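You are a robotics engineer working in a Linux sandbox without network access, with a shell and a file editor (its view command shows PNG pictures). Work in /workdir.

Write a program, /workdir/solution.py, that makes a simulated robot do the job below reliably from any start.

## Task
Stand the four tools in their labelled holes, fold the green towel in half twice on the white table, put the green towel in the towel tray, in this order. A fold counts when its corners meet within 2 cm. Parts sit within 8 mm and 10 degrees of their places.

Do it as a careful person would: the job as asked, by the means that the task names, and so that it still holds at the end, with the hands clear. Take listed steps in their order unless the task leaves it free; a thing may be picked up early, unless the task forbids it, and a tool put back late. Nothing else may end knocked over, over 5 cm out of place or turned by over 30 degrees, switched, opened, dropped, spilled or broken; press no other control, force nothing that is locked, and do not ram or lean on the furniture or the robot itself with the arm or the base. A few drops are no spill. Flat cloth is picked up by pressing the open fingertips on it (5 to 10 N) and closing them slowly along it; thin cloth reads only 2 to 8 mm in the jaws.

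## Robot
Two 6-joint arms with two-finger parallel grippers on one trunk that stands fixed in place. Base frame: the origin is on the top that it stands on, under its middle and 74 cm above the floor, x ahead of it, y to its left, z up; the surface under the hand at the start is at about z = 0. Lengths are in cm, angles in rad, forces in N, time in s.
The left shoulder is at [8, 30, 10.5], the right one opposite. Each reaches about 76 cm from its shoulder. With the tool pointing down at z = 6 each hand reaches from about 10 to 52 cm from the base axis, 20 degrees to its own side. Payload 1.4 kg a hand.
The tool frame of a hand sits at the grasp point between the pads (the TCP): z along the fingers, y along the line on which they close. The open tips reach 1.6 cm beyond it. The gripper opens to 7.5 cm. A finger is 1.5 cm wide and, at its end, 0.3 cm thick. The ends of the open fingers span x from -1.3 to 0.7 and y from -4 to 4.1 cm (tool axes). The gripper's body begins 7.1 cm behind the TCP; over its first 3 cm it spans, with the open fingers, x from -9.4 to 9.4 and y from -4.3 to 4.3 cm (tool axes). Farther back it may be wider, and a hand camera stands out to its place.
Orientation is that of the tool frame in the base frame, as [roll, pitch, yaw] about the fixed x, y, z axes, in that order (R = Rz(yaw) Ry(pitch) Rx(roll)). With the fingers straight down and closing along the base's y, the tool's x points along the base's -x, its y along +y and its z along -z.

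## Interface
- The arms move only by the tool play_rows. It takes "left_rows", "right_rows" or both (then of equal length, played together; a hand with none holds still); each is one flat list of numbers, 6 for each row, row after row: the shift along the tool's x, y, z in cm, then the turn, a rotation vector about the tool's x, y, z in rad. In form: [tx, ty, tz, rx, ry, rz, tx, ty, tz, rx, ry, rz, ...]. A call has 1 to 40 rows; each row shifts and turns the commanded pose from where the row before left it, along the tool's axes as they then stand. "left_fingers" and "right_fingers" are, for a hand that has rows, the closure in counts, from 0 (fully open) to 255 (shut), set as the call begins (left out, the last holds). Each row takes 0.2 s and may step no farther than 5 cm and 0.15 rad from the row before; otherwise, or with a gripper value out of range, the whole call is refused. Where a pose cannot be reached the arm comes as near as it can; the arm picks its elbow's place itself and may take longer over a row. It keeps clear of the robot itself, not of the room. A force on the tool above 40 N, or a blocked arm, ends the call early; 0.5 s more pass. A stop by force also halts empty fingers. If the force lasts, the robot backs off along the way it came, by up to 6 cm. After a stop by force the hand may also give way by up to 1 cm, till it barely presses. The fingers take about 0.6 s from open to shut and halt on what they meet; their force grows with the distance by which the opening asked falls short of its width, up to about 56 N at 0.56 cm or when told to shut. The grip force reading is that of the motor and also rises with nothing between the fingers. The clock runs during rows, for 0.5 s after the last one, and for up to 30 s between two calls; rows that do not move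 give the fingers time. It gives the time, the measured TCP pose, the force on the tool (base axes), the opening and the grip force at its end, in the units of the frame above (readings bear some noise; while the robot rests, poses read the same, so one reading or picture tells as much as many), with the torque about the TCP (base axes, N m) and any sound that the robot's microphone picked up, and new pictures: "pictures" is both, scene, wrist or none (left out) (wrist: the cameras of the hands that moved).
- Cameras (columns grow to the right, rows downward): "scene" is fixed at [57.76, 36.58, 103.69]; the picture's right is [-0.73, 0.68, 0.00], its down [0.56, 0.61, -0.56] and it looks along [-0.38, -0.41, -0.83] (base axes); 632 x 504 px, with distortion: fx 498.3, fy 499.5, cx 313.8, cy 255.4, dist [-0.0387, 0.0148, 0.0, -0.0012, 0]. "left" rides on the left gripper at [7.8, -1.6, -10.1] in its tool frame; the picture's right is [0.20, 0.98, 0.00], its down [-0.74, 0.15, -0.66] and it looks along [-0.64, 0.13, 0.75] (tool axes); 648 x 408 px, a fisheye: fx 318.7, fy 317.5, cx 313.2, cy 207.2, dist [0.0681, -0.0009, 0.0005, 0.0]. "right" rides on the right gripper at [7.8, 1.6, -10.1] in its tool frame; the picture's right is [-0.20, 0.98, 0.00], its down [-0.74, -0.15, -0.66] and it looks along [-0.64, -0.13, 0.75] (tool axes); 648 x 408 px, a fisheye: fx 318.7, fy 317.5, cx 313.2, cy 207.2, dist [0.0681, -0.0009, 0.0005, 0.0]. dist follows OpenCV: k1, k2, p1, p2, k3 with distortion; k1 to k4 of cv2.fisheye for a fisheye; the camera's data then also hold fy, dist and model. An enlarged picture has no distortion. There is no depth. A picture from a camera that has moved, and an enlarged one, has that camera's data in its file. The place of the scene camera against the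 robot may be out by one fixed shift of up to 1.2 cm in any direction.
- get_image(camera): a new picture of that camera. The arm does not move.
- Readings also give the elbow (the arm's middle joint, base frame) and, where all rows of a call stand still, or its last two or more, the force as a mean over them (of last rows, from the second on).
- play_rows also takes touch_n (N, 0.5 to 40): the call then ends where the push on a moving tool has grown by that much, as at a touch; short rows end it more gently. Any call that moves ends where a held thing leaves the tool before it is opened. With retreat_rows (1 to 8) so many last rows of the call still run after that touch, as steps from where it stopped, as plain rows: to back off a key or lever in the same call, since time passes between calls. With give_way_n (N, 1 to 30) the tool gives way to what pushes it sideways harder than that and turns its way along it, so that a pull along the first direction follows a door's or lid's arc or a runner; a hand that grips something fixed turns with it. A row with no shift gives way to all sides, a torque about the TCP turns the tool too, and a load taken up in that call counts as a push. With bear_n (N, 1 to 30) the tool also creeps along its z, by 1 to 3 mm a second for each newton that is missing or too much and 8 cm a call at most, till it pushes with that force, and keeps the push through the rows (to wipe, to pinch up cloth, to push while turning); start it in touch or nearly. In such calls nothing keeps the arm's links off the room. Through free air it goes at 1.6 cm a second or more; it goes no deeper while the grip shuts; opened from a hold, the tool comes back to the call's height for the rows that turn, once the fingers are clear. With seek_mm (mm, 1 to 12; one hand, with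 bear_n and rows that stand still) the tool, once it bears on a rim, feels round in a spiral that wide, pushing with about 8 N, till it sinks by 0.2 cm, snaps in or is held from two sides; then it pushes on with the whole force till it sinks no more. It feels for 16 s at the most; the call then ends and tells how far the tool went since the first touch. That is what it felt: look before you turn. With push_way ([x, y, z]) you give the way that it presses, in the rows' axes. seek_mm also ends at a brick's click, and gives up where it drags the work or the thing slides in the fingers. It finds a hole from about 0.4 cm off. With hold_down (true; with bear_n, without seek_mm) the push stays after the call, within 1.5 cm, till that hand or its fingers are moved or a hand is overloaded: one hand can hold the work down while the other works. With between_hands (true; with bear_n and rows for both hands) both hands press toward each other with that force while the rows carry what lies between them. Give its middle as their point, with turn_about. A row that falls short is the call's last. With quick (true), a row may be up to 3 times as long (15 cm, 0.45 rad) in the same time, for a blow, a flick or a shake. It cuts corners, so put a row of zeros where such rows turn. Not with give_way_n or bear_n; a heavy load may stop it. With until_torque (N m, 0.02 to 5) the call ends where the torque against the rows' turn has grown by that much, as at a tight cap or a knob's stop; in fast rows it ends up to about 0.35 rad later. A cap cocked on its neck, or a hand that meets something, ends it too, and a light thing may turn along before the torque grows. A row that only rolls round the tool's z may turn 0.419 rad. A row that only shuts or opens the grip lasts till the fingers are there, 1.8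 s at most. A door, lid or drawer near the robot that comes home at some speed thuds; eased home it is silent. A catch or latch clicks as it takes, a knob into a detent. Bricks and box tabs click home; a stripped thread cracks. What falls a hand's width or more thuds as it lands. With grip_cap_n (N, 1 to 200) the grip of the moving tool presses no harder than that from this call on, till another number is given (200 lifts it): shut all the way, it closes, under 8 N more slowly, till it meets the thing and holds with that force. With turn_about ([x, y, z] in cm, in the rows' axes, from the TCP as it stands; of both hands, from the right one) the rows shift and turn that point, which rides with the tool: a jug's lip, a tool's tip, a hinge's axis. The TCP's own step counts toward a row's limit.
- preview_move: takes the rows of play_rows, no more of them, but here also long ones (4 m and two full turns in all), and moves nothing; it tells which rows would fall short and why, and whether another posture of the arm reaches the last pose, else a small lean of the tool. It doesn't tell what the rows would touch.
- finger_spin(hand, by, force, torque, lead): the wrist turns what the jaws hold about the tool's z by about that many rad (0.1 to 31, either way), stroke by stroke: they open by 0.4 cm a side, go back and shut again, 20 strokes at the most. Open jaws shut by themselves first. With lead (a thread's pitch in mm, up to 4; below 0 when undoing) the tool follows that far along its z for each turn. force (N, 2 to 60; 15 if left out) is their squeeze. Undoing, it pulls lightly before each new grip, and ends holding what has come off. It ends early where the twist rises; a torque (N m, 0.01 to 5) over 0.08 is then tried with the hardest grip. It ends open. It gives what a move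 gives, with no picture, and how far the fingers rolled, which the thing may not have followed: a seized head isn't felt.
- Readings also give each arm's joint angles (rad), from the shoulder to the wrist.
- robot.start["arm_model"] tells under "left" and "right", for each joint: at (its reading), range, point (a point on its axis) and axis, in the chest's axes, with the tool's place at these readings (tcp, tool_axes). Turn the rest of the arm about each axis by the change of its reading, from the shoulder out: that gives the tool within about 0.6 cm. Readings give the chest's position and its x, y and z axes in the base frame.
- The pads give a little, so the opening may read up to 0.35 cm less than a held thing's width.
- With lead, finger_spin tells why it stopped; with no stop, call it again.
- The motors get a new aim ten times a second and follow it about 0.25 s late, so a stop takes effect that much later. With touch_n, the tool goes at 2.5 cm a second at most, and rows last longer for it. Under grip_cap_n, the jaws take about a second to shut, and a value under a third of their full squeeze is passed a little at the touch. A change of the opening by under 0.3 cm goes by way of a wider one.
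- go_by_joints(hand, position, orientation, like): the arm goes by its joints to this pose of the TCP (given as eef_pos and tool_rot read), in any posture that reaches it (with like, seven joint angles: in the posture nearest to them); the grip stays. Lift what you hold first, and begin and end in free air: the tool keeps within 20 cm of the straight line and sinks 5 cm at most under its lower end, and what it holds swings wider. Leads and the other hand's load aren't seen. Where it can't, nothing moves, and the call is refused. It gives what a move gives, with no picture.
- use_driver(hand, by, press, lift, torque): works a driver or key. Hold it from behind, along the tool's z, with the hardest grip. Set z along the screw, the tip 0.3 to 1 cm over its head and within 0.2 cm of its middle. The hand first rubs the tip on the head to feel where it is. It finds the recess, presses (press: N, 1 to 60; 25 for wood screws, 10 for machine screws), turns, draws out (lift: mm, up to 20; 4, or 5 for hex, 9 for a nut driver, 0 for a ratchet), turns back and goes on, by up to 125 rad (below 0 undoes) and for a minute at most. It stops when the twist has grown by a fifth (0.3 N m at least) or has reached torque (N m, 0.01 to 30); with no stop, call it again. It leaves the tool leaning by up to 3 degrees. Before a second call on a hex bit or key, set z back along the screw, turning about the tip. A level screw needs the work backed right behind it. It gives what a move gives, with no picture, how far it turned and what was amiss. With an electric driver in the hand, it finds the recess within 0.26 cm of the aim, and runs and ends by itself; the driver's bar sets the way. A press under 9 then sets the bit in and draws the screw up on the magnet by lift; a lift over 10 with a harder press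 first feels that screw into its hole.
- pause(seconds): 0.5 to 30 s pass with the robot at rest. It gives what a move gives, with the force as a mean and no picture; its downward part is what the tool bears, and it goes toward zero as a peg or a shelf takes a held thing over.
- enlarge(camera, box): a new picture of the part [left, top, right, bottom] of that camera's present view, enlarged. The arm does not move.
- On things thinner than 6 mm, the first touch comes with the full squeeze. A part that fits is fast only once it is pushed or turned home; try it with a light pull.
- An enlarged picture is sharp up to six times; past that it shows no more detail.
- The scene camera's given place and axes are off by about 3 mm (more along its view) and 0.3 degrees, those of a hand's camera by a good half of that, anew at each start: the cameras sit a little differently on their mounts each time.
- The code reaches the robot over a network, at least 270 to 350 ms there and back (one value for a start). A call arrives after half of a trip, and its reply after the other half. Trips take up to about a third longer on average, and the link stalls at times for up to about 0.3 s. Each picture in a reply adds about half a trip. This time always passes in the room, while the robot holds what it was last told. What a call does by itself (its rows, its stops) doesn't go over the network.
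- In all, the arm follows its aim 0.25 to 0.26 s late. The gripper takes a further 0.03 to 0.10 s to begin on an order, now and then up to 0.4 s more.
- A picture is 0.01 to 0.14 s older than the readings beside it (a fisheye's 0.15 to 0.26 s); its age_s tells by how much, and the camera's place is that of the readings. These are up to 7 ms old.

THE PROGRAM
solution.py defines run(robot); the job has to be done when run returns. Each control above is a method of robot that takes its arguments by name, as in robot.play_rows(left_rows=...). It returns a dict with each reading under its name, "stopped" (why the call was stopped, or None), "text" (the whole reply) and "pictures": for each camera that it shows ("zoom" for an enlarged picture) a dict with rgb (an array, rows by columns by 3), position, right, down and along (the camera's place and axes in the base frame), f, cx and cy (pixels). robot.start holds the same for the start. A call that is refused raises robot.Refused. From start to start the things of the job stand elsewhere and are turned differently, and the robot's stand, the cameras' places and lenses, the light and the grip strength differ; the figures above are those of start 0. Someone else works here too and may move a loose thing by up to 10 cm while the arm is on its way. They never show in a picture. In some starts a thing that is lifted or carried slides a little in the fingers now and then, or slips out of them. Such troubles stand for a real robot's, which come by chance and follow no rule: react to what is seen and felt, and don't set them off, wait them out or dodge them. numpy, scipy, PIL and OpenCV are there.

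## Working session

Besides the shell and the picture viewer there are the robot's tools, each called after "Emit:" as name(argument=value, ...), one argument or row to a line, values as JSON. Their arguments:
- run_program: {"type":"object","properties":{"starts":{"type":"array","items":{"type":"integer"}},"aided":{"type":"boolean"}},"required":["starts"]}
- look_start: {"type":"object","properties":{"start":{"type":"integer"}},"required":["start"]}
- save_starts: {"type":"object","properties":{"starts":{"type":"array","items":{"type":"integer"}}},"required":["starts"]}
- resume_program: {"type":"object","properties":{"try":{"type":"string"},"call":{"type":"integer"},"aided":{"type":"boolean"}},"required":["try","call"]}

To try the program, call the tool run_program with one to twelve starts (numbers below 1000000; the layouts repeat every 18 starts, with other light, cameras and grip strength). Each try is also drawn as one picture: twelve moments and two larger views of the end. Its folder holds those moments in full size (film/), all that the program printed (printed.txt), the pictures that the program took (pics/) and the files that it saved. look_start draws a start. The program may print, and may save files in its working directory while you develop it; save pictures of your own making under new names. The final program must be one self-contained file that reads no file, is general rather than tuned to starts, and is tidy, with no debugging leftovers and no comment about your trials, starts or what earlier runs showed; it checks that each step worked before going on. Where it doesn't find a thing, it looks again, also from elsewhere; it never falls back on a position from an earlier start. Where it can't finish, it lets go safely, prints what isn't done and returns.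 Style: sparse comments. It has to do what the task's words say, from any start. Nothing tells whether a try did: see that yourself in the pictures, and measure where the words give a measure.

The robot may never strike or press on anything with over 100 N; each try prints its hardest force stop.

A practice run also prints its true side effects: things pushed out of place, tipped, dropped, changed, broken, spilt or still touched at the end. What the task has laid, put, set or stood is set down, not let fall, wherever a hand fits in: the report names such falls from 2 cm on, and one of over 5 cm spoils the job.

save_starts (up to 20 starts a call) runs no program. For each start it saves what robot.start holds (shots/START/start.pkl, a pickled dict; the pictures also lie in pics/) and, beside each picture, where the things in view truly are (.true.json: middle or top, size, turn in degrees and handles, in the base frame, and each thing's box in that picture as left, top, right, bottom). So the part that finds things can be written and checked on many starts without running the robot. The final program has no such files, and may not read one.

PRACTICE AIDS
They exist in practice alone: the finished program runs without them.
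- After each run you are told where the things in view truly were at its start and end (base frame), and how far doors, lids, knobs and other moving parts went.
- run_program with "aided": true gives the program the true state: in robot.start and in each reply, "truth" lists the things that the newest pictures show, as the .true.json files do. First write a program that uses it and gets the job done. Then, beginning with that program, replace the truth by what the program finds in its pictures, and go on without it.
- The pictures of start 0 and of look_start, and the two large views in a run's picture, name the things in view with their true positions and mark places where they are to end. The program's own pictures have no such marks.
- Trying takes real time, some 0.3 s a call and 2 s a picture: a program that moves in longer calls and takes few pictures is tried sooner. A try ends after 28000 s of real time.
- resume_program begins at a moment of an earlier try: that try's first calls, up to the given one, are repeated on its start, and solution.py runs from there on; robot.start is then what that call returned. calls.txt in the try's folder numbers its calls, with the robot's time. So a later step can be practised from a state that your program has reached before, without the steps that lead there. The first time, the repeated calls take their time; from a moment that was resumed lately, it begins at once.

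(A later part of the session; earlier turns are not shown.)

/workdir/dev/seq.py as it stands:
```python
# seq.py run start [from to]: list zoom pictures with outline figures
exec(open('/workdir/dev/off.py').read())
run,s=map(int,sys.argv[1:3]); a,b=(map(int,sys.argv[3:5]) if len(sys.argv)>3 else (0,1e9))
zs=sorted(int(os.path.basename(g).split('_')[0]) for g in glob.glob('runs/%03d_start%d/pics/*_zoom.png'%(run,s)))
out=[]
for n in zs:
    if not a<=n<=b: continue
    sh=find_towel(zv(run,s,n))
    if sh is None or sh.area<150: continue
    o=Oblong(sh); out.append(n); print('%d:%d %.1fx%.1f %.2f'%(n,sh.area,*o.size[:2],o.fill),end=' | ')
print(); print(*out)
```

```bash
cd /workdir && cat src/80_towel.py
```

```text
HOIST = vec(33, -26, 62)
SWERVES = vec(0, 0.3, -0.3, 0.6, -0.6)
HEM = 2.5
# What an edge falls short by between the hands, and a loose corner that the fingers have bent.
SAG, CURL = 0.15, 0.4
# The point between the hands, in the tray's frame, and their pitch.
INTO_TRAY = [([-3.5, -1.5, 22], 0.75), ([-7.7, -1.5, 19], 0.55), ([-6, -1.3, 15], 0.4), ([-1.2, -1, 9], 0.45),
             ([8, 0, 2], 0.5)]


class TowelJob:
    """Each step looks whether the towel lies as the step before should have left it, and declines if it does not."""

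    def __init__(self, rig):
        self.rig, self.left, self.right = rig, rig.left, rig.right
        self.hands = Hands(rig)
        self.clamps = Clamps(self.hands)
        self.steps = [self.unravel, self.smooth, self.fold_once, self.fold_twice, self.put_away, self.lies_in_tray]
        self.stage, self.tries = 0, [0] * len(self.steps)
        self.tray, self.known_corner = None, None

    def run(self, fixtures):
        self.hands.fixtures = fixtures
        self.tray = find_tray(self.rig.scene) or find_tray(self.rig.scene_view()) or self.search(find_tray, "tray")
        setbacks = 0
        for _ in range(36):
            try:
                self.advance(self.survey())
                setbacks = 0
            except Failed as problem:
                print("Trying again:", problem)
                self.clamps.let_go()
                self.hands.let_go()
                setbacks += 1
            if self.stage == len(self.steps) or setbacks == 12:
                return

    def undone(self):
        remarks = {self.fold_twice: "the towel is not folded twice",
                   self.lies_in_tray: "the folded towel is not in the tray"}
        return [remarks[step] for step in self.steps[self.stage:] if step in remarks]

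    def advance(self, shape):
        show(shape)  #DEV
        self.stage = max(self.stage, 2)
        while True:
            self.tries[self.stage] += 1
            dev_stage(self)  #DEV
            self.tries[self.stage + 1:] = [0] * len(self.tries[self.stage + 1:])
            if self.stage < 2 and shape.rim[:, 0].max() > FRONT - 1.5:
                shape = self.pull_back(shape)
            if (self.stage == 0 or self.tries[self.stage] <= 4) and self.steps[self.stage](shape):
                break
            self.stage -= 1
        self.stage += 1

    def survey(self):
        """Finds the towel and the tray, with the arms out of the way."""
        rig, spots = self.rig, WORK_AREA
        for attempt in range(3):
            for arm in rig.arms:
                rig.stand_aside(arm, spots, self.hands.around(arm), always=not attempt)
            view = rig.scene_view()
            self.look_for_tray(view)
            shape = find_towel(view)
            if shape is None:
                spots = Map(TABLE_LOW + [35 * attempt, 0], TABLE_HIGH - [35 * (attempt == 0), 0], 7.0).points()
                continue
            spots = shape.rim[::12]
            if attempt or not view.hides(spots).any():
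                return self.close_up(spots)
        return self.search(find_towel, "towel")

    def search(self, finder, name):
        """Looks with the hands' cameras for what the scene camera does not show."""
        for arm in self.rig.arms:
            found = next(filter(None, map(finder, self.rig.look_around(arm, self.hands.around(arm)))), None)
            self.rig.stand_aside(arm, WORK_AREA, self.hands.around(arm), always=True)
            if found:
                return found
        raise Failed(f"the {name} is not to be seen")

    def look_for_tray(self, view):
        self.tray = find_tray(view, self.tray)
        self.hands.obstacles = self.hands.fixtures + tray_walls(self.tray)

    def close_up(self, spots):
        shape = find_towel(self.rig.zoom(np.vstack([spots + 4 * quadrant for quadrant in QUADRANTS])))
        if shape is None:
            raise Failed("the towel is not to be seen")
        return shape

    def pull_back(self, shape):
        """Shoves the towel away from the table's edge."""
        frames = [Pose(x * AHEAD, np.eye(3)) for x in (shape.rim[:, 0].max(), FRONT - 7)]
        spots = Map([20, -45], [FRONT - 4, 10], 1.0).points()
        for spot in sorted(spots[shape.depth(spots) > 2], key=lambda spot: norm(spot - shape.middle)):
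            pinch = self.hands.feasible(self.right, spot, [0, -0.5], 7.4, None, frames)
            if pinch:
                self.hands.shove({self.right: pinch})
                return self.survey()
        return shape

    def at_corner(self, arm, corner):
        """With the finger plates facing outward if that can be, as they would catch more cloth otherwise."""
        yaws = bearing(-corner.inward) + np.r_[SWERVES, SWERVES + np.pi]
        return self.hands.feasible(arm, corner.inset(2.0 + self.hands.misses), yaws, 4.5, corner.inset(1.5))

    def unravel(self, shape):
        """Hung from anywhere, the towel's lowest point is a corner; hung from a corner, it is the opposite one."""
        hands, left, right = self.hands, self.left, self.right
        known = self.known_corner if hands.misses < 2 else None
        corners = sorted(shape.corners(3.0), key=lambda c: c.angle if known is None else norm(c.pos - known))
        options = [(arm, corner) for arm in (right, left) for corner in corners if self.at_corner(arm, corner)]
        if not options:
            raise Failed("the towel is out of reach")
        arm, corner = options[(self.tries[0] - 1) // 2 % min(len(options), 4) if known is None else 0]
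        hands.pinch(shape, {arm: self.at_corner(arm, corner)})
        self.known_corner = None
        if arm is left:
            hands.carry({left: [tip_of(left) + 35 * UP]})
            hands.heap_up([left])
            hands.release([left])
            return True
        hands.carry({right: [tip_of(right) + 8 * UP, HOIST]}, {right: -1.3}, step=3.0, rest=3)
        tip, side = HOIST - (TOWEL_DIAGONAL - 3) * UP, 0.0
        for attempt in range(4):
            tip = hands.sight_tip(left, tip)
            side = np.copysign(0.5, -side) if attempt else np.clip((HOIST - tip) @ heading(0.32) / 7, -0.5, 0.5)
            if hands.catch(left, tip, side - 1.25, 0.6 + 0.7 * attempt):
                self.lay_taut(norm(tip_of(right) - tip), known is None)
                return True
            hands.check_hold()
        raise Failed("the towel's lowest corner was not caught")

    def lay_taut(self, length, first_hanging):
        """Lays the towel down by its diagonal. One hand then changes to a trailing corner, to hold a long edge."""
        hands, left, right = self.hands, self.left, self.right
        start, end, span = vec(FRONT + 4, 4, 27), vec(16, 1, 0), min(length, TOWEL_DIAGONAL - 4)
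        abreast, along = heading(-1.54), heading(-1.27)
        hands.carry({right: [vec(FRONT, 15 - span, 44)]}, {right: bearing(along)}, step=3.0)
        yaws = dict.fromkeys(self.rig.arms, bearing(along))
        hands.carry({left: [start], right: [start + span * abreast]}, yaws, rest=3)
        span = hands.tighten(TOWEL_DIAGONAL - 2)
        note("span", span, Cs())
        hands.lay({left: end, right: end + span * along}, [(1, 16), (0.75, 13), (0.2, 9), (0.06, 3.5), (0, 1.5)])
        shape = self.close_up(np.array([end + x * along + y * np.cross(UP, along) for x in (0, span) for y in (0, 20)]))
        show(shape)  #DEV
        held = {arm: Corner(at(tip_of(arm), 0) - 1.5 * side * along, side * along, 0)
                for arm, side in ((left, 1), (right, -1))}
        keepers = [left, right] if span > TOWEL_DIAGONAL - 9 else [left]
        edge = self.far_edge(shape, [Edge(shape, (held[arm], corner)) for arm in keepers for corner in shape.corners()])
        if edge and edge.right is held[right]:
            hands.release([left])
            self.pinch_and_smooth(shape, edge)
        else:
            # A towel that has not opened up by the second hanging is held by two layers at once.
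            self.known_corner = end if first_hanging or shape.area > TOWEL_AREA / 2 else None
            hands.release(self.rig.arms)

    def along_edge(self, edge):
        """A pinch near each free end of the edge, with its ridge along the edge; None for one out of reach."""
        pinches, shift = {}, 0.4 * self.hands.misses
        for arm, corner, side in ((self.left, edge.left, 1), (self.right, edge.right, -1)):
            point, jaws = corner.inset(2.9 + 2 * shift), 4.5
            if corner in edge.square:
                point, jaws = corner.pos + 1.9 * side * edge.along + (HEM + shift) * edge.inward, 3.4
            yaws = bearing(side * edge.along) + side * np.linspace(0, 0.6, 13)
            if corner.angle:
                pinches[arm] = self.hands.feasible(arm, point, yaws, jaws + shift, corner.inset(1.5))
        return pinches

    def draw_in(self):
        """Lets the towel hang before the table and draws it in over the edge, which unrolls its lower hem."""
        hands, left, right, along = self.hands, self.left, self.right, heading(-1.52)
        start, end = vec(FRONT + 5, -1, TOWEL_SHORT - 3), vec(24, -1, 0)
        span = min(norm(tip_of(right) - tip_of(left)) + 0.5, TOWEL_LONG)
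        yaws = {arm: bearing(along * -np.sign(hands.yaws[arm])) for arm in (left, right)}
        hands.hang({left: start, right: start + span * along}, yaws)
        span = hands.tighten(TOWEL_LONG - 2)
        hands.lay({left: end, right: end + span * along}, [(1, 16), (0.77, 13), (0, 11.5)])

    def lay_short(self):
        """Puts the held edge down on the towel, leaving the far edge bare."""
        self.hands.lay({arm: tip_of(arm) + 7.5 * AHEAD for arm in self.rig.arms}, [(0.53, 5), (0, 1.8)])
        self.hands.release(self.rig.arms)

    def pinch_and_smooth(self, shape, edge):
        self.hands.pinch(shape, self.along_edge(edge))
        self.draw_in()
        self.lay_short()

    def smooth(self, shape):
        """Draws the towel over the table by its far edge, after which the other edge lies flat."""
        edge = shape.area > (0.53 + 0.04 * self.tries[1]) * TOWEL_AREA and self.far_edge(shape, shape.edges())
        if edge:
            self.pinch_and_smooth(shape, edge)
        return bool(edge)

    def far_edge(self, shape, edges):
        """The long edge on the far side that is best to grip. Of two flaps, the upper one shows its edge throughout."""
        edges = [edge for edge in edges if abs(edge.length - TOWEL_LONG) < 4.5 and edge.inward[0] < -0.5
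                 and edge.follows_cloth and shape.is_hem(edge)]
        note("flaps", [(e.left.pos[:2], e.right.pos[:2], len(e.square), e.free.all(), round(shape.seam(e), 4), round(unit(shape.view.pos - e.middle) @ e.inward, 2)) for e in edges])
        edges.sort(reverse=True, key=lambda edge: 2.0 * edge.clean + 1.0 * edge.free.all() + shape.seam(edge)
                   + 0.01 * unit(shape.view.pos - edge.middle) @ edge.inward)
        return next((edge for edge in edges if all(self.along_edge(edge).values())), None)

    def end_corners(self, shape, inside, way=AHEAD):
        return {arm: shape.end(inside, way, arm.side) for arm in self.rig.arms}

    def shove(self, start, goal, pads):
        """Shoves the towel from start to goal, each given as x, y and yaw, and finds it again.

        The pads tell each hand where to press: how far behind start, how far to its left, and at which yaw."""
        steps = np.linspace(start, goal, int(abs(start[2]) / 0.13) + 2)
        frames, pinches = [Pose(at(step, 0), turn(step[2] * UP)) for step in steps], {}
        for arm, (back, aside, yaw) in pads.items():
            spot = frames[0].to_world([-back, aside, 0])
            pinches[arm] = self.hands.feasible(arm, spot, start[2] + yaw + SWERVES, 7.4, None, frames)
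        if not all(pinches.values()):
            raise Failed("the towel is out of reach")
        self.hands.shove(pinches)
        return self.survey()

    def take_end(self, shape, layers, way, y, pads):
        """Shoves the towel until its end toward way stands out over the table's edge at y, and grips it there.

        A short shove would be lost in the soft joints, so each try starts from well behind the edge."""
        forward, overhang = False, OVERHANG + 0.3 * (self.tries[self.stage] > 1)
        for _ in range(8):
            corners = self.end_corners(shape, shape.middle, way)
            left, right = corners[self.left].pos, corners[self.right].pos
            wide, yaw = norm(left - right) > TOWEL_SHORT, wrap(bearing(left - right) - np.pi / 2)
            start = at((left + right) / 2, yaw if wide else (yaw + bearing(way)) / 2)
            least, most = sorted((left[0] - FRONT, right[0] - FRONT))
            note("end", left, right, start, Cs())
            if forward and least > overhang - 0.8 and most < overhang + 0.75 and abs(start[1] - y) < 2.5:
                return self.clamps.grip(shape, corners, layers)
            forward = most < 0.3
            shape = self.shove(start, vec(FRONT + (overhang if forward else -2.5), y, 0), pads)
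            way = AHEAD if wide else Oblong(shape).ahead
        raise Failed("the towel did not come to lie at the table's edge")

    def lower_half(self, length, y, widest=np.inf):
        """Lays the lower half of the held cloth down, anew if it lies askew or tucked under, and gives its corners."""
        clamps, inside = self.clamps, vec(FRONT - 12, y, 0)
        for attempt in range(4):
            clamps.draw_in(length, y)
            shape = self.close_up(inside + QUADRANTS * [11, clamps.span / 2 + 3, 0])
            show(shape)  #DEV
            corners = self.end_corners(shape, inside)
            places = np.array([corner.pos for corner in corners.values()])
            askew = np.mean(list(clamps.over(corners, 0, 0).values()), 0)[1] - clamps.middle()[1]
            note("lower", list(places), askew, shape.depth(places))
            neat = abs(askew) < 2.2 and abs(places[:, 0] + 3.5 - FRONT).max() < 4 and shape.depth(places).min() > -1
            if norm(places[0] - places[1]) < widest and (neat or attempt > 1):
                return corners
        raise Failed("the layers of the towel's free end are not flush")

    def fold_once(self, shape):
        edge = next((edge for edge in shape.edges() if edge.clean and edge.inward[0] < -0.6), None)
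        if edge is None or shape.area < 0.6 * TOWEL_AREA:
            return False
        self.take_end(shape, 1, -edge.inward, -18.5, {self.left: (9, 11, -0.8), self.right: (9, -11, 0)})
        corners = self.lower_half(TOWEL_SHORT, -18.5)
        self.clamps.lay_on({arm: corner.moved(SAG * AHEAD) for arm, corner in corners.items()})
        return True

    def fold_twice(self, shape):
        strip = Oblong(shape)
        note("strip?", strip.size, strip.fill, cdiff())
        width, length = sorted(strip.size[:2])
        if not (strip.fill > 0.92 and 38 < length < 41.5 and 13.9 < width < 16.2):
            return False
        if strip.size[1] == length:
            start = at(strip.pose.to_world([0, length / 2, 0]), bearing(strip.leftward))
            shape = self.shove(start, vec(FRONT - 1, -6, 0), {self.left: (9, 0, -1.57), self.right: (30, 0, -0.92)})
        self.take_end(shape, 2, Oblong(shape).ahead, -6, {self.right: (14, 0, 0)})
        corners = self.lower_half(TOWEL_LONG, -6, TOWEL_SHORT / 2 + 1.3)
        self.clamps.lay_on({arm: corner.moved([0, -CURL, 0]) for arm, corner in corners.items()})
        return True

    def put_away(self, shape):
        """Takes the folded towel by its open end, so that the corners stay together, and lays it into the tray."""
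        clamps, pack = self.clamps, Oblong(shape)
        note("pack?", pack.size, pack.fill, *spread4())
        if not (pack.fill > 0.93 and 18.3 < pack.size[0] < 21.3 and 13.9 < pack.size[1] < 16.5):
            return False
        self.take_end(shape, 4, pack.ahead, -6, {self.right: (9, 0, 0)})
        clamps.carry((clamps.middle() + [-7, 0, 22], 0.8, 0))
        self.look_for_tray(self.rig.scene_view())
        yaw = bearing(self.tray.rot[:, 0])
        note("tray", self.tray.pos, yaw, TRUTH.get("tray", {}).get("top"))
        dev_look(self.hands, [], "hanging")  #DEV
        clamps.carry(*[(self.tray.to_world(point), pitch, yaw) for point, pitch in INTO_TRAY])
        dev_look(self.hands, self.rig.arms, "in")  #DEV
        clamps.leave_flat(TRAY_FLOOR)
        return True

    def lies_in_tray(self, shape):
        pack, reach = Oblong(shape), abs(self.tray.to_local(shape.rim)).max(0)[:2]
        note("tray?", reach, pack.size, pack.fill, *spread4())
        return all(reach < TRAY_HALF + 1.5) and pack.fill > 0.91 and 17 < pack.size[0] < 22.5 and 13 < pack.size[1] < 19
```

```bash
cd /workdir && cat src/70_hands.py src/75_clamps.py; python3 dev/pm.py 4 480 crop 73_125 z-1 73_127 z-1 73_134 z-1 73_135 z-1 73_125 z-3 73_127 z-3 73_134 z-3 73_135 z-3
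```

```text
TIP = vec(0.2, 0, 1.6)
WORK_AREA = Map([18, -50], [50, 6], 5.0).points()
PINCH_PRESS_N, LEVEL_PRESS_N, EMPTY = 8, 11, 0.07


def tip_of(arm):
    return arm.pose.to_world(TIP)


def hand_at(point, yaw, tilt=0.0):
    rot = pointing(yaw, tilt)
    return Pose(point - rot @ TIP, rot)


def drawn_back(pose, height):
    """The hand moved along its fingers until its tips are at this height."""
    return pose.moved(pose.rot[:, 2] * (height - pose.to_world(TIP)[2]) / pose.rot[2, 2])


def reaching(arm, point, yaw, lean=0.0):
    """The hand with its fingertips at the point, tipped outward as far as it has to be; None if out of reach."""
    outward = bearing(point - arm.base)
    pose = hand_at(point, outward + np.clip(wrap(yaw - outward), -1.9, 1.9)).turned(turn(lean * heading(yaw)), point)
    return arm.eased(pose, 0.06, TIP, heading(yaw)) or arm.eased(pose, 0.06, TIP)


class Pinch:
    """A place to pinch the cloth, aimed by a corner near it. The ridge that it raises runs along the hand's yaw."""

    def __init__(self, point, yaw, jaws, corner=None, frames=()):
        self.point, self.yaw, self.jaws, self.corner, self.frames = point, wrap(yaw), jaws, corner, frames

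    def path(self, pose):
        """Where a hand goes that draws the cloth along from the first of the frames through the others."""
        return [Pose(frame.to_world(self.frames[0].to_local(pose.pos)), frame.rot @ self.frames[0].rot.T @ pose.rot)
                for frame in self.frames[1:]]


class Hands:
    """Pinches, moves and releases cloth."""

    def __init__(self, rig):
        self.rig, self.fixtures, self.obstacles, self.holding = rig, [], [], set()
        self.levels, self.yaws, self.leans = (dict.fromkeys(rig.arms, 0.0) for _ in range(3))
        self.misses = 0

    def other(self, arm):
        return self.rig.left if arm is self.rig.right else self.rig.right

    def around(self, arm):
        centres, radii = all_balls(self.other(arm), self.other(arm).pose)
        return self.obstacles + [lambda points: (cdist(points, centres) - radii).min(1) - 1.0]

    def stance(self, arm, pinch, offset=0.0, spare=0.05):
        """The most upright hand that has both fingertips on the table at the pinch; None if there is none."""
        space = Space(arm, self.obstacles, pinch.jaws)
        for tilt in sorted(np.linspace(-0.45, 0.45, 31), key=abs):
            pose = hand_at(pinch.point + offset, pinch.yaw, tilt)
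            if all(min(arm.margin(step), arm.margin(step.raised(1.5))) > spare
                   and space.room(step.moved(0.6 * UP - offset)) > spare for step in [pose] + pinch.path(pose)):
                return pose
        return None

    def feasible(self, arm, point, yaws, *details):
        """The pinch with the first of the yaws that the arm can take; None if there is none."""
        for yaw in yaws:
            pinch = Pinch(point, yaw, *details)
            if self.stance(arm, pinch, spare=0.05 if pinch.frames else 0.14):
                return pinch
        return None

    def offset(self, arm, shape, corner, expected=None):
        """How far off a corner of the towel lies by the arm's readings, judged by the hand's own camera."""
        view, around = self.rig.hand_view(arm), 0.0 if expected is None else expected
        view.pos = view.pos - around
        offset = shape.offset_in(view, corner, self.levels[arm] + 0.1)
        if offset is None and expected is None:
            raise Failed("the towel is no longer as it was")
        return expected if offset is None else around + offset

    def come_down(self, pinches):
        for arm, pinch in pinches.items():
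            self.yaws[arm], self.leans[arm] = pinch.yaw, 0.0
            space = Space(arm, self.around(arm), max(pinch.jaws, arm.opening))
            self.rig.travel(space, reaching(arm, pinch.point + 5 * UP, pinch.yaw), jaws=pinch.jaws, rest=1)

    def pinch(self, shape, pinches):
        self.come_down(pinches)
        offsets = {arm: self.offset(arm, shape, pinch.corner) for arm, pinch in pinches.items()}
        for attempt in range(3):
            eased = self.press(pinches, offsets)
            self.level_fingers(pinches)
            self.levels.update({arm: np.clip(tip_of(arm)[2] - 0.1, -1.2, 1.2) for arm in pinches})
            errors = {arm: at(tip_of(arm) - self.offset(arm, shape, pinch.corner, offsets[arm]) - pinch.point, 0)
                      for arm, pinch in pinches.items()}
            note("down", [(arm.name, errors[arm][:2], self.levels[arm], self.leans[arm]) for arm in pinches])
            worst = max(norm(np.cross(errors[arm], heading(pinch.yaw))) for arm, pinch in pinches.items())
            if attempt == 2 or worst < 0.8:
                break
            self.ease_off(eased)
            offsets = {arm: offsets[arm] - errors[arm] for arm in pinches}
        self.stay(pinches, rest=2, bear_n=PINCH_PRESS_N)
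        self.stay(pinches, rest=3, bear_n=PINCH_PRESS_N, jaws=0, grip_cap_n=7)
        self.stay(pinches, jaws=0, grip_cap_n=200)
        self.holding |= set(pinches)
        self.ease_off(eased)
        note("gripped", [arm.opening for arm in pinches], Cs())
        self.misses = (self.misses + 1) % 4
        self.check_hold()
        self.misses = 0

    def shove(self, pinches):
        """Draws the towel over the table under the open fingertips. The joints' lag is taken back before they lift."""
        self.come_down(pinches)
        eased = self.press(pinches, dict.fromkeys(pinches, 0.0))
        if len(pinches) == 1:
            self.level_fingers(pinches)
        paths, strains = {arm: pinch.path(arm.pose) for arm, pinch in pinches.items()}, dict.fromkeys(pinches, 0.0)
        self.rig.move(paths, step=0.9, bear_n=5)
        for _ in range(4):
            lags = {arm: at(path[-1].pos - arm.pose.pos, 0) for arm, path in paths.items()}
            note("lag", list(lags.values()))
            if max(map(norm, lags.values())) < 0.3:
                break
            self.rig.move({arm: [arm.pose.moved(lag)] for arm, lag in lags.items()}, bear_n=5)
            strains = {arm: strains[arm] + lags[arm] for arm in pinches}
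        note("shoved", [(tip_of(arm), arm.force, arm.margin(arm.pose)) for arm in pinches], Cs())
        self.rig.move({arm: [arm.pose.moved(0.3 * UP - strain)] for arm, strain in strains.items()})
        self.ease_off(eased)
        self.rig.lift(pinches, 5)

    def face(self, arm, tip, yaw, distance):
        """Looks along yaw at the towel in the other hand; gives the camera's place and its ray to the tip."""
        plumb = tip_of(self.other(arm))
        space = Space(arm, self.around(arm) + [rod(tip, plumb, distance / 2)])
        self.rig.travel(space, hand_at(tip - distance * heading(yaw) + 2 * UP, yaw, 1.2), jaws=FULL_OPENING, rest=2)
        view = self.rig.hand_view(arm)
        return view.pos, lowest_ray(view, plumb)

    def sight_tip(self, arm, tip):
        """Finds the lowest point of the hanging towel from two places, lowering the towel until it is about at tip."""
        for _ in range(3):
            first, first_ray = self.face(arm, tip, bearing(tip - arm.base) - 0.4, 14)
            place, ray = self.face(arm, tip, bearing(tip - arm.base) + 0.05, 14)
            reach = np.linalg.lstsq(np.c_[-first_ray, ray][:2], (first - place)[:2], rcond=None)[0][1]
            plumb = (tip_of(self.other(arm)) - place)[:2] @ ray[:2]
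            seen = place + np.clip(reach, plumb - 10, plumb + 10) * ray
            note("sighted", seen, reach - plumb, Cs())
            if seen[2] < tip[2] + 5:
                return seen
            self.carry({self.other(arm): [tip_of(self.other(arm)) - (seen - tip) * UP]}, rest=3)
        raise Failed("the towel's lowest corner is not to be made out")

    def catch(self, arm, tip, yaw, depth):
        """Grips the lowest point of the hanging towel, from below so that no other cloth gets between the fingers."""
        way = heading(yaw)
        place, ray = self.face(arm, tip, yaw, 8)
        tip = tip + np.clip(place + ray * norm((tip - place)[:2]) - tip, -2, 2)
        note("near", tip, yaw, Cs())
        aims = (hand_at(tip + (1.3 + depth) * way + depth * UP, yaw, tilt) for tilt in np.linspace(1.95, 1.3, 14))
        space = Space(arm, self.obstacles)
        aim = next((aim for aim in aims if min(space.room(aim), space.room(aim.moved(-8 * way))) > 1), None)
        if aim is None:
            return False
        self.rig.go(arm, aim.moved(-7.5 * way), aim, step=1.0)
        self.rig.settle({arm: aim}, 0.2)
        dev_look(self, [arm], "around")  #DEV
        self.stay([arm], jaws=0, grip_cap_n=8, rest=8)
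        note("caught %.2f" % arm.opening, Cs())
        if arm.opening < 0.7:
            self.stay([arm], jaws=0, grip_cap_n=200)
        if EMPTY <= arm.opening < 0.7:
            self.holding.add(arm)
        else:
            self.stay([arm], jaws=FULL_OPENING, grip_cap_n=200)
        self.yaws[arm] = yaw
        self.rig.go(arm, aim.moved(3 * UP - 8 * way if arm in self.holding else -12 * way), step=2.0)
        return arm in self.holding

    def poised(self, arm, pinch, offset):
        """The hand just over the pinch, shifted by as much of the offset as it can reach."""
        aim = next(filter(None, (self.stance(arm, pinch, part * offset) for part in np.linspace(1, 0, 8))), None)
        if aim is None:
            raise Failed(f"out of the {arm.name} hand's reach")
        aim = aim.turned(turn(self.leans[arm] * heading(pinch.yaw)), aim.to_world(TIP))
        return drawn_back(aim.raised(self.levels[arm]), self.levels[arm] + 1.4)

    def press(self, pinches, offsets):
        """Presses the fingertips down. Gives for each hand the step that takes the strain off its joints again."""
        aims = {arm: self.poised(arm, pinch, offsets[arm]) for arm, pinch in pinches.items()}
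        braces = {arm: arm.braced(aim, PINCH_PRESS_N) for arm, aim in aims.items()}
        self.rig.move({arm: [aim] for arm, aim in aims.items()}, step=1.2)
        self.rig.settle(aims, 0.15, 1 if self.holding else 3)
        self.rig.move({arm: [aim] * 4 + [aim.toward(drawn_back(braces[arm], aim.to_world(TIP)[2]), part)
                                         for part in np.linspace(0, 1, 8)] for arm, aim in aims.items()},
                      rest=2, bear_n=PINCH_PRESS_N)
        return {arm: Pose(aim.pos - braces[arm].pos + UP, aim.rot @ braces[arm].rot.T) for arm, aim in aims.items()}

    def ease_off(self, steps):
        paths = {arm: [Pose(arm.pose.pos + step.pos, step.rot @ arm.pose.rot)] for arm, step in steps.items()}
        self.rig.move(paths, step=1.2)

    def level_fingers(self, arms):
        """Leans each pressing hand in ever smaller steps away from the fingertip that bears, until both do."""
        steps = dict.fromkeys(arms, 0.0)
        for _ in range(10):
            pending = [arm for arm in arms if not 0 < abs(steps[arm]) < 0.012 and abs(self.leans[arm]) < 0.19]
            if not pending:
                return
            for arm in pending:
                torque = (arm.torque - np.cross(tip_of(arm) - arm.pose.pos, arm.force) / 100) @ heading(self.yaws[arm])
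                steps[arm] = np.copysign(steps[arm] / (2 if torque * steps[arm] < 0 else 1) or 0.04, torque)
            self.lean({arm: steps[arm] * (arm in pending) for arm in arms}, bear_n=LEVEL_PRESS_N)

    def lean(self, angles, **options):
        for arm, angle in angles.items():
            self.leans[arm] += angle
        self.rig.move({arm: [arm.pose.turned(turn(angle * heading(self.yaws[arm])), tip_of(arm))]
                       for arm, angle in angles.items()}, rest=2, **options)

    def check_hold(self):
        for arm in self.holding:
            if arm.opening < EMPTY:
                raise Failed(f"the {arm.name} hand does not hold the towel")

    def stay(self, arms, **options):
        return self.rig.move({arm: [arm.pose] for arm in arms}, **options)

    def carry(self, tracks, yaws=None, step=2.0, **options):
        """Moves the fingertips through the points in step with each other, turning the hands on the way."""
        tracks = {arm: np.array([tip_of(arm), *points]) for arm, points in tracks.items()}
        run = np.r_[0, np.cumsum(np.max([np.linalg.norm(np.diff(t, axis=0), axis=1) for t in tracks.values()], 0))]
        marks = np.linspace(0, run[-1], int(run[-1] / step) + 2)
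        paths = {}
        for arm, track in tracks.items():
            points = np.transpose([np.interp(marks, run, axis) for axis in track.T])
            angles = np.linspace(self.yaws[arm], (yaws or self.yaws)[arm], len(marks))
            paths[arm] = [reaching(arm, point, yaw) for point, yaw in zip(points[1:], angles[1:])]
            if not all(paths[arm]) or min(map(Space(arm, self.fixtures, arm.opening).room, paths[arm])) < 0:
                raise Failed(f"no clear way for the {arm.name} hand")
        self.yaws.update(yaws or {})
        reply = self.rig.move(paths, step=1.5 * step, **options)
        self.check_hold()
        if reply["stopped"]:
            raise Failed(reply["stopped"].split(";")[0])

    def tighten(self, most):
        """Draws the right hand away until the cloth between the hands is taut, and gives their distance."""
        left, right = self.rig.arms
        for _ in range(7):
            span = tip_of(right) - tip_of(left)
            pulls = vec(left.force @ unit(span), -right.force @ unit(span))
            note("taut?", norm(span), pulls)
            if norm(span) > most - 0.7 or pulls.min() > 2 and pulls.mean() > 3.5:
                break
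            self.carry({left: [tip_of(left)], right: [tip_of(right) + min(2, most - norm(span)) * unit(span)]}, rest=3)
        return norm(tip_of(right) - tip_of(left))

    def lay(self, ends, profile):
        """Draws the hanging cloth to the ends; the profile gives shares of the way still to go, and heights."""
        self.carry({arm: [at(end + part * (tip_of(arm) - end), self.levels[arm] + height) for part, height in profile]
                    for arm, end in ends.items()}, step=1.6, rest=1)

    def hang(self, points, yaws):
        self.carry({arm: [at(tip_of(arm), max(tip_of(arm)[2], point[2] / 3)), point] for arm, point in points.items()},
                   yaws, rest=3)
        note("hanging", [arm.opening for arm in points], Cs())
        if VERBOSE: self.rig.zoom(box_corners(np.mean(list(points.values()), 0) * [1, 1, 0.5], [10, 12 * len(points), 15]))  #DEV

    def release(self, arms):
        self.holding -= set(arms)
        if arms:
            self.stay(arms, jaws=4.5, rest=2)
            self.rig.lift(arms, 6)

    def heap_up(self, arms):
        """Lifts the towel over the middle of the table and lowers it there."""
        self.carry({arm: [vec(28, 8 * arm.side - 20, height) for height in (42, 2)] for arm in arms})

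    def let_go(self):
        """Lowers whatever is still held onto the table, opens and lifts the hands."""
        held = [arm for arm in self.rig.arms if arm in self.holding and arm.opening >= EMPTY and tip_of(arm)[2] > 3]
        self.holding = set()
        for arm in self.rig.arms:
            with suppress(Failed):
                if held and arm not in held:
                    self.rig.stand_aside(arm, WORK_AREA, self.around(arm), always=True)
        with suppress(Failed):
            if held:
                self.heap_up(held)
        with suppress(Failed):
            self.release([arm for arm in self.rig.arms if arm.opening < 3 or tip_of(arm)[2] < 3])


FRONT, OVERHANG, LOW_PITCH = TABLE_HIGH[0], 2.5, 0.45
# By the number of layers, whose edges are never quite flush.
GRIP_DEPTHS = {1: 2.2, 2: 2.4, 4: 3.1}
# The cloth that the closing fingers push in between the hands.
SLACK = 0.8


def sideways(arm, point, slope, pitch, yaw=0.0):
    """The hand reaching in and down from its own side. The pitch turns the held end of the cloth up."""
    rot = turn(yaw * UP) @ turn([0, -pitch, 0]) @ turn(arm.side * (slope - np.pi / 2) * AHEAD) @ pointing(0)
    return Pose(point - rot @ TIP, rot)


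def lowest_tip(pose, opening):
    return min(pose.to_world(finger_points(opening, side))[:, 2].min() for side in (1, -1))


class Clamps:
    """Both hands reach in from the sides and hold the corners of the towel's far end flat between their fingers."""

    def __init__(self, hands):
        self.hands, self.rig, self.arms = hands, hands.rig, hands.rig.arms
        self.pitches, self.grips, self.depth, self.span, self.attitude, self.shut = {}, {}, 0.0, 0.0, None, False

    def pose(self, arm, point, pitch, yaw=0.0, wanted=0.7):
        """The hand at the slope nearest to the wanted one that it can take."""
        space = Space(arm, self.hands.fixtures, arm.opening)
        leeway = (1.5 if point[0] > FRONT else 0.5) - self.hands.levels[arm]
        for slope in sorted(np.arange(0.7, 1.5, 0.04), key=lambda slope: abs(slope - wanted)):
            pose = sideways(arm, point, slope, pitch, yaw)
            if arm.margin(pose) > 0.1 and space.room(pose.raised(leeway)) > 0:
                return pose
        raise Failed(f"out of the {arm.name} hand's reach")

    def go(self, points, step=1.0):
        self.rig.move({arm: [self.pose(arm, point, self.pitches[arm])] for arm, point in points.items()}, step=step)
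        self.hands.check_hold()

    def feel(self, arm, way):
        self.hands.stay([arm], rest=8, bear_n=3.5, push_way=(way @ arm.pose.rot).tolist())

    def come_beside(self, arm, shape, corner):
        """Feels for the table's top and its edge, and gives the place for the fingertips at the corner."""
        beside = at([FRONT + 2.4, corner.to_world([-1.8, 1, 0])[1]], 0)
        pitch = self.pitches[arm] = next((pitch for pitch in np.arange(0, LOW_PITCH, 0.05)
                                          if arm.margin(sideways(arm, beside + 3 * UP, 0.7, pitch)) > 0.12), LOW_PITCH)
        above = self.pose(arm, corner.to_world([0, OVERHANG + 3, 5.8]), pitch, wanted=1.0)
        self.rig.travel(Space(arm, self.hands.around(arm)), above, jaws=6.0)
        self.rig.go(arm, above.raised(1.4 - lowest_tip(above, arm.opening)))
        self.feel(arm, -UP)
        level = lowest_tip(arm.pose, arm.opening)
        self.hands.levels[arm] = np.clip(level, -1.2, 1.2)
        beside += [0, self.hands.offset(arm, shape, corner.to_world([1, 3, 0]))[1], self.hands.levels[arm] - 0.3]
        self.rig.go(arm, above.raised(0.5), self.pose(arm, beside + 4 * UP, pitch + 0.1))
        self.go({arm: beside})
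        self.feel(arm, -AHEAD)
        beside[0] = tip_of(arm)[0] + 0.3
        note("felt", arm.name, level, pitch, beside)
        self.rig.settle({arm: self.pose(arm, beside, pitch)}, 0.15, 2)
        return beside - [0, arm.side * (self.depth + 1.8), 0]

    def grip(self, shape, corners, layers):
        self.depth = GRIP_DEPTHS[layers]
        spots = {arm: self.come_beside(arm, shape, corners[arm]) for arm in self.arms}
        self.go(spots)
        self.go(spots)
        dev_look(self.hands, corners, "around")  #DEV
        self.hands.stay(self.arms, jaws=0, grip_cap_n=7, rest=6)
        self.hands.stay(self.arms, jaws=0, grip_cap_n=200)
        self.hands.holding, self.attitude, self.shut = set(self.arms), (LOW_PITCH, 0), True
        self.grips = {arm: at(tip_of(arm) - corners[arm].pos, self.hands.levels[arm]) for arm in self.arms}
        self.span = (tip_of(self.rig.left) - tip_of(self.rig.right))[1] + SLACK
        note("gripped", [arm.opening for arm in corners], list(self.grips.values()), self.span)
        dev_look(self.hands, corners, "clamped")  #DEV
        self.hands.check_hold()

    def abreast(self, middle, yaw):
        return {arm: middle + arm.side * self.span / 2 * heading(yaw + np.pi / 2) + self.hands.levels[arm] * UP
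                for arm in self.arms}

    def middle(self):
        return np.mean([tip_of(arm) - self.hands.levels[arm] * UP for arm in self.arms], 0)

    def carry(self, *stations):
        """Each station gives the point between the hands, their pitch and their yaw."""
        stations = [np.hstack(station) for station in [(self.middle(), *self.attitude), *stations]]
        steps = np.vstack([np.linspace(a, b, int(norm(b - a) / 2.5) + 2)[1:] for a, b in zip(stations, stations[1:])])
        reply = self.rig.move({arm: [self.pose(arm, self.abreast(step[:3], step[4])[arm], *step[3:]) for step in steps]
                               for arm in self.arms}, step=1.5, rest=2)
        self.attitude = min(steps, key=lambda step: norm(step[:3] - self.middle()))[3:]
        self.hands.check_hold()
        if reply["stopped"]:
            raise Failed(reply["stopped"].split(";")[0])

    def draw_in(self, length, y):
        """Lets the cloth hang before the table and draws it in over the edge, until its free end lies on the table."""
        self.carry(([FRONT + 14 - 0.23 * length, y, min(length + 3, 39.3)], 1.5, 0))
        dev_look(self.hands, [], "hanging")  #DEV
        self.carry(([FRONT + 5, y, length - 10], 1.4, 0), ([FRONT - 10, y, 0.45 * length], 1.1, 0),
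                   ([FRONT - 14.5 - 0.36 * length, y, 0.43 * length], LOW_PITCH, 0))
        dev_look(self.hands, [], "drawn in")  #DEV

    def over(self, corners, back, height):
        points = {arm: corners[arm].pos + self.grips[arm] + [-back, 0, height] for arm in self.arms}
        excess = (points[self.rig.left] - points[self.rig.right])[1] - self.span
        return {arm: point - [0, arm.side * excess / 2, 0] for arm, point in points.items()}

    def lay_on(self, corners):
        """Brings the held corners forward onto these."""
        self.carry((np.mean(list(self.over(corners, 7, 6.5).values()), 0), LOW_PITCH, 0))
        self.go(self.over(corners, 1.2, 2))
        self.shift_to(self.over(corners, 0.2, 1.4))
        dev_look(self.hands, self.arms, "low")  #DEV
        self.leave_flat(0)

    def shift_to(self, points):
        """The last small step. It leaves the hands' distance alone, which would only strain the taut cloth."""
        steps = {arm: point - tip_of(arm) for arm, point in points.items()}
        sideward = np.mean(list(steps.values()), 0)[1]
        self.rig.move({arm: [arm.pose.moved([step[0], sideward, step[2]])] for arm, step in steps.items()}, step=0.5)

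    def release(self):
        self.hands.holding, self.shut = set(), False
        self.hands.stay(self.arms, jaws=1.4, rest=1)
        way_out = ((1, 0.7), (self.depth + 0.8, 2))
        self.rig.move({arm: [arm.pose.moved([0, arm.side * aside, up]) for aside, up in way_out] for arm in self.arms},
                      step=0.8)
        self.rig.lift(self.arms, 4, jaws=4.0, step=0.8)
        dev_look(self.hands, self.arms, "opened")  #DEV

    def leave_flat(self, floor):
        """Lets go and pats down the corners, which the fingers have bent up."""
        yaw = self.attitude[1]
        spots = {arm: at(tip_of(arm), self.hands.levels[arm] + floor) for arm in self.arms}
        self.release()
        leftward, stroke = heading(yaw + np.pi / 2), ((1, 5.5), (-1, 4), (0.8, 1.8), (0.9, 0))
        self.rig.move({arm: [self.pose(arm, spot + aside * arm.side * leftward + up * UP, LOW_PITCH, yaw, 0.95)
                             for aside, up in stroke] for arm, spot in spots.items()}, step=1.0, jaws=0.4, rest=3)
        dev_look(self.hands, self.arms, "patting")  #DEV
        self.rig.lift(self.arms, 6, step=1.0)
        dev_look(self.hands, self.arms, "patted")  #DEV

    def let_go(self):
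        """Releases whatever is still held, having drawn it onto the table if it was lifted."""
        if self.shut:
            self.hands.holding, (_, y, height) = set(), self.middle()
            with suppress(Failed):
                if height > 2:
                    self.carry(([36, min(y, -6), max(height / 2, 8)], 0.8, 0), ([30, min(y, -6), 3], LOW_PITCH, 0))
            self.release()
```

View /workdir/v/m.png

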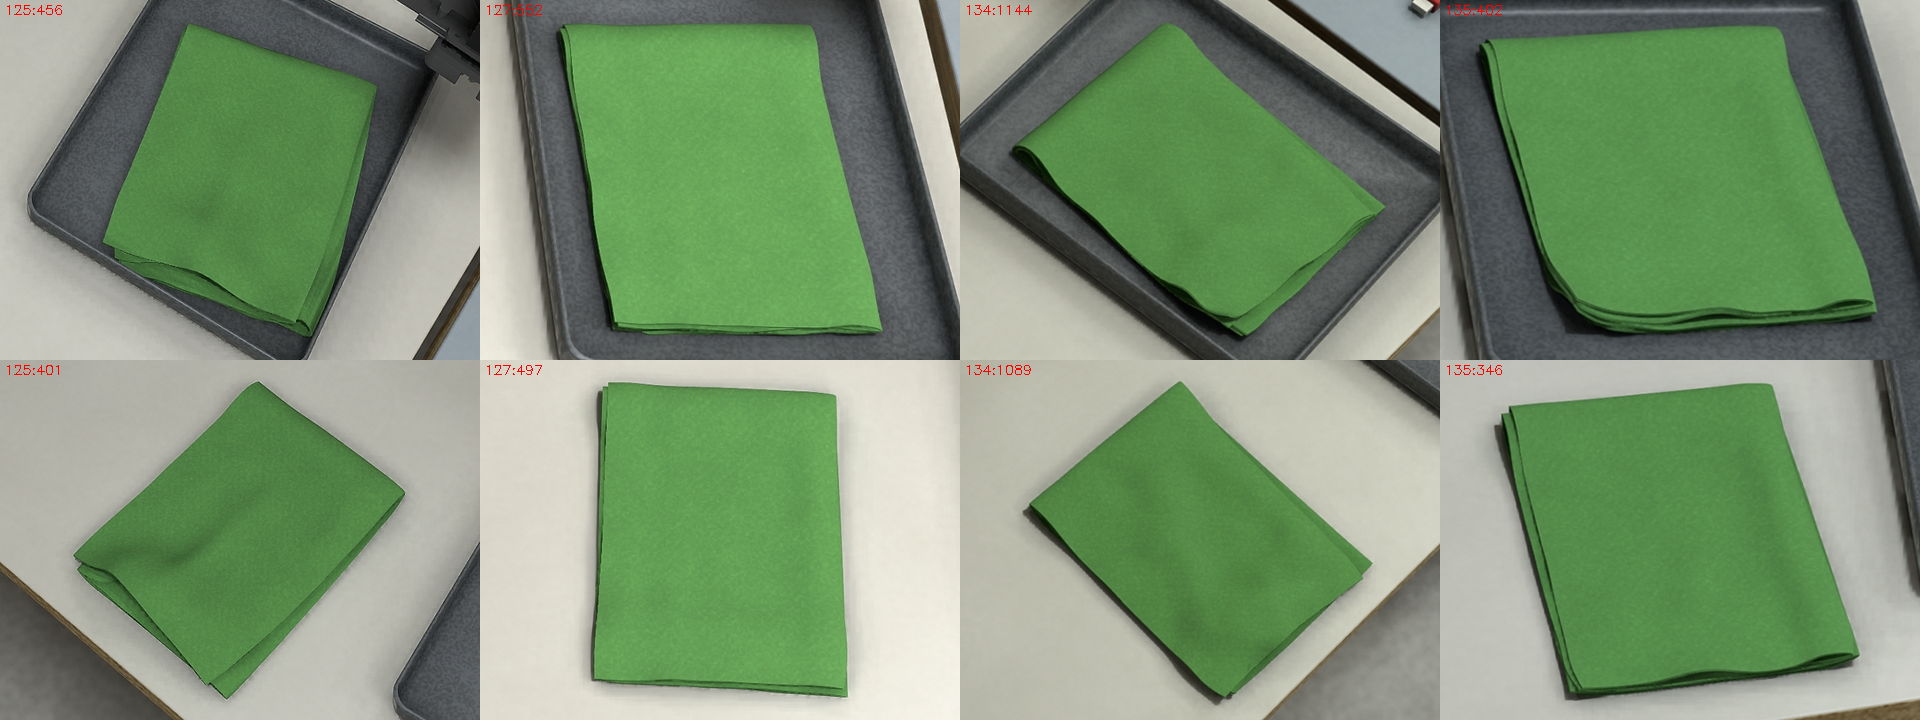

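```bash
cd /workdir && python3 dev/pm.py 3 640 crop 73_127 z-2 73_134 z-2 73_135 z-2 73_127 r-1 73_134 r-1 73_135 r-1; ls runs/073_start135/film; python3 dev/seq.py 73 129 | tail -32; cat src/60_cloth.py | sed -n 1,400p | grep -n "def offset_in" -A48
```

```text
00_0s.png
01_33s.png
02_74s.png
03_123s.png
04_177s.png
05_252s.png
06_338s.png
07_441s.png
08_554s.png
09_669s.png
10_767s.png
11_817s.png
7:157 14.4x15.3 0.71 | 33:157 14.4x15.4 0.71 | 60:157 14.4x15.3 0.71 | 86:157 14.4x15.3 0.71 | 104:157 14.4x15.4 0.71 | 130:308 14.3x31.1 0.69 | 170:608 20.2x48.5 0.62 | 176:683 20.9x49.7 0.66 | 207:725 18.6x41.9 0.93 | 224:713 18.3x41.6 0.94 | 251:718 21.2x46.5 0.73 | 264:597 14.9x42.0 0.96 | 298:205 16.8x16.7 0.73 | 335:562 26.1x41.2 0.52 | 369:467 14.5x42.9 0.75 | 404:692 24.6x44.8 0.63 | 411:698 25.0x46.7 0.60 | 444:700 19.0x42.9 0.86 | 474:763 19.3x41.5 0.95 | 489:740 19.1x41.4 0.94 | 505:748 19.6x40.7 0.94 | 521:740 19.5x40.7 0.93 | 547:753 22.2x45.4 0.75 | 559:595 15.0x41.4 0.96 | 579:585 40.0x15.4 0.95 | 597:584 40.2x15.2 0.96 | 614:560 38.6x16.2 0.89 | 630:587 40.1x15.2 0.96 | 656:443 37.1x19.8 0.60 | 661:440 37.5x20.0 0.59 | 665:438 37.4x19.8 0.59 | 669:441 37.4x19.9 0.59 | 677:396 26.1x17.1 0.89 | 733:280 15.1x31.8 0.59 | 739:317 17.0x28.6 0.65 | 783:342 11.8x44.3 0.66 | 789:379 14.5x40.7 0.64 | 794:379 14.5x40.7 0.64 | 799:379 14.5x40.7 0.64 | 804:379 14.5x40.7 0.64 | 809:379 14.5x40.7 0.64 | 814:379 14.5x40.7 0.64 | 819:379 14.5x40.7 0.64 | 824:379 14.5x40.7 0.64 | 829:379 14.5x40.7 0.64 | 834:379 14.5x40.7 0.64 | 839:379 14.5x40.7 0.64 | 844:379 14.5x40.7 0.64 | 
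7 33 60 86 104 130 170 176 207 224 251 264 298 335 369 404 411 444 474 489 505 521 547 559 579 597 614 630 656 661 665 669 677 733 739 783 789 794 799 804 809 814 819 824 829 834 839 844
97:    def offset_in(self, view, point, level, slack=4.0):
98-        """How far off the outline around the point appears in a hand's picture, or None if it looks different."""
99-        near = Map(point - 5 - slack, point + 5 + slack, 0.1)
100-        margin = int(slack / near.cell)
101-        known = near.picture(view, level, (~view.blind).astype(np.float32))
102-        seen = (2 * near.picture(view, level, green_in(view)) - 1) * known
103-        expected = 2 * sample(self.mask.astype(np.float32), TABLE.cells(near.xy)[..., ::-1]) - 1
104-        weight = np.exp(-((near.xy - point[:2]) ** 2).sum(-1) / 18).astype(np.float32)
105-        inner = np.s_[margin:-margin, margin:-margin]
106-        match = cv2.matchTemplate(seen, (expected * weight)[inner], cv2.TM_CCORR)
107-        match /= cv2.matchTemplate(known, weight[inner], cv2.TM_CCORR) + 1
108-        shifts = (np.moveaxis(np.indices(match.shape), 0, -1) - margin) * near.cell
109-        best = np.unravel_index(np.argmax(match - 0.003 * (shifts ** 2).sum(-1)), match.shape)
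110-        note("match", shifts[best], match[best])
111-        return at(shifts[best], 0) if match[best] > 0.68 and abs(shifts[best]).max() < slack - 0.15 else None
112-
113-
114-class Oblong:
115-    """The rectangle around an outline, with its axes nearest to those of the base."""
116-
117-    def __init__(self, shape):
118-        middle, _, degrees = cv2.minAreaRect(shape.rim[:, :2].astype(np.float32))
119-        self.shape, self.pose = shape, Pose(at(middle, 0), turn(UP * wrap(np.radians(degrees), np.pi / 2)))
120-        self.ahead, self.leftward, _ = self.pose.rot.T
121-        self.size = np.ptp(self.pose.to_local(shape.rim), axis=0)
122-        self.fill = shape.area / self.size[:2].prod()
123-
124-
125-def lowest_ray(view, plumb):
126-    """The ray to the lowest point of the towel that hangs from plumb, scaled to reach out one cm on the level."""
127-    rays = np.vstack([np.empty((0, 3))] + [view.rays(pixels_of(blob)) for blob in blobs(green_in(view) > 0.5, 80)])
128-    rays /= np.linalg.norm(rays[:, :2], axis=1, keepdims=True)
129-    points = view.pos + rays * norm((plumb - view.pos)[:2])
130-    rays = rays[(np.linalg.norm((points - plumb)[:, :2], axis=1) < 15) & (points[:, 2] > 6)]
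131-    if not len(rays):
132-        raise Failed("the lifted towel is not to be seen")
133-    return rays[rays[:, 2] < rays[:, 2].min() + 0.006].mean(0)
134-
135-
136-def find_towel(view):
137-    """The largest patch of green on the table, continued where an arm hides what lies between two patches."""
138-    found = blobs(closed(TABLE.picture(view, 0.2, green_in(view)) > 0.5, 1), 30 / TABLE.cell ** 2)
139-    if not found:
140-        return None
141-    green, hidden = np.any(found, 0), TABLE.picture(view, 0.2, view.blind.astype(np.float32)) > 0.5
142-    hull = cv2.convexHull(outline(green).astype(np.int32))
143-    between = cv2.fillConvexPoly(np.zeros(green.shape, np.uint8), hull, 1) > 0
144-    return Shape(view, ndimage.binary_fill_holes(blobs(green | hidden & between)[0]))
145-
```

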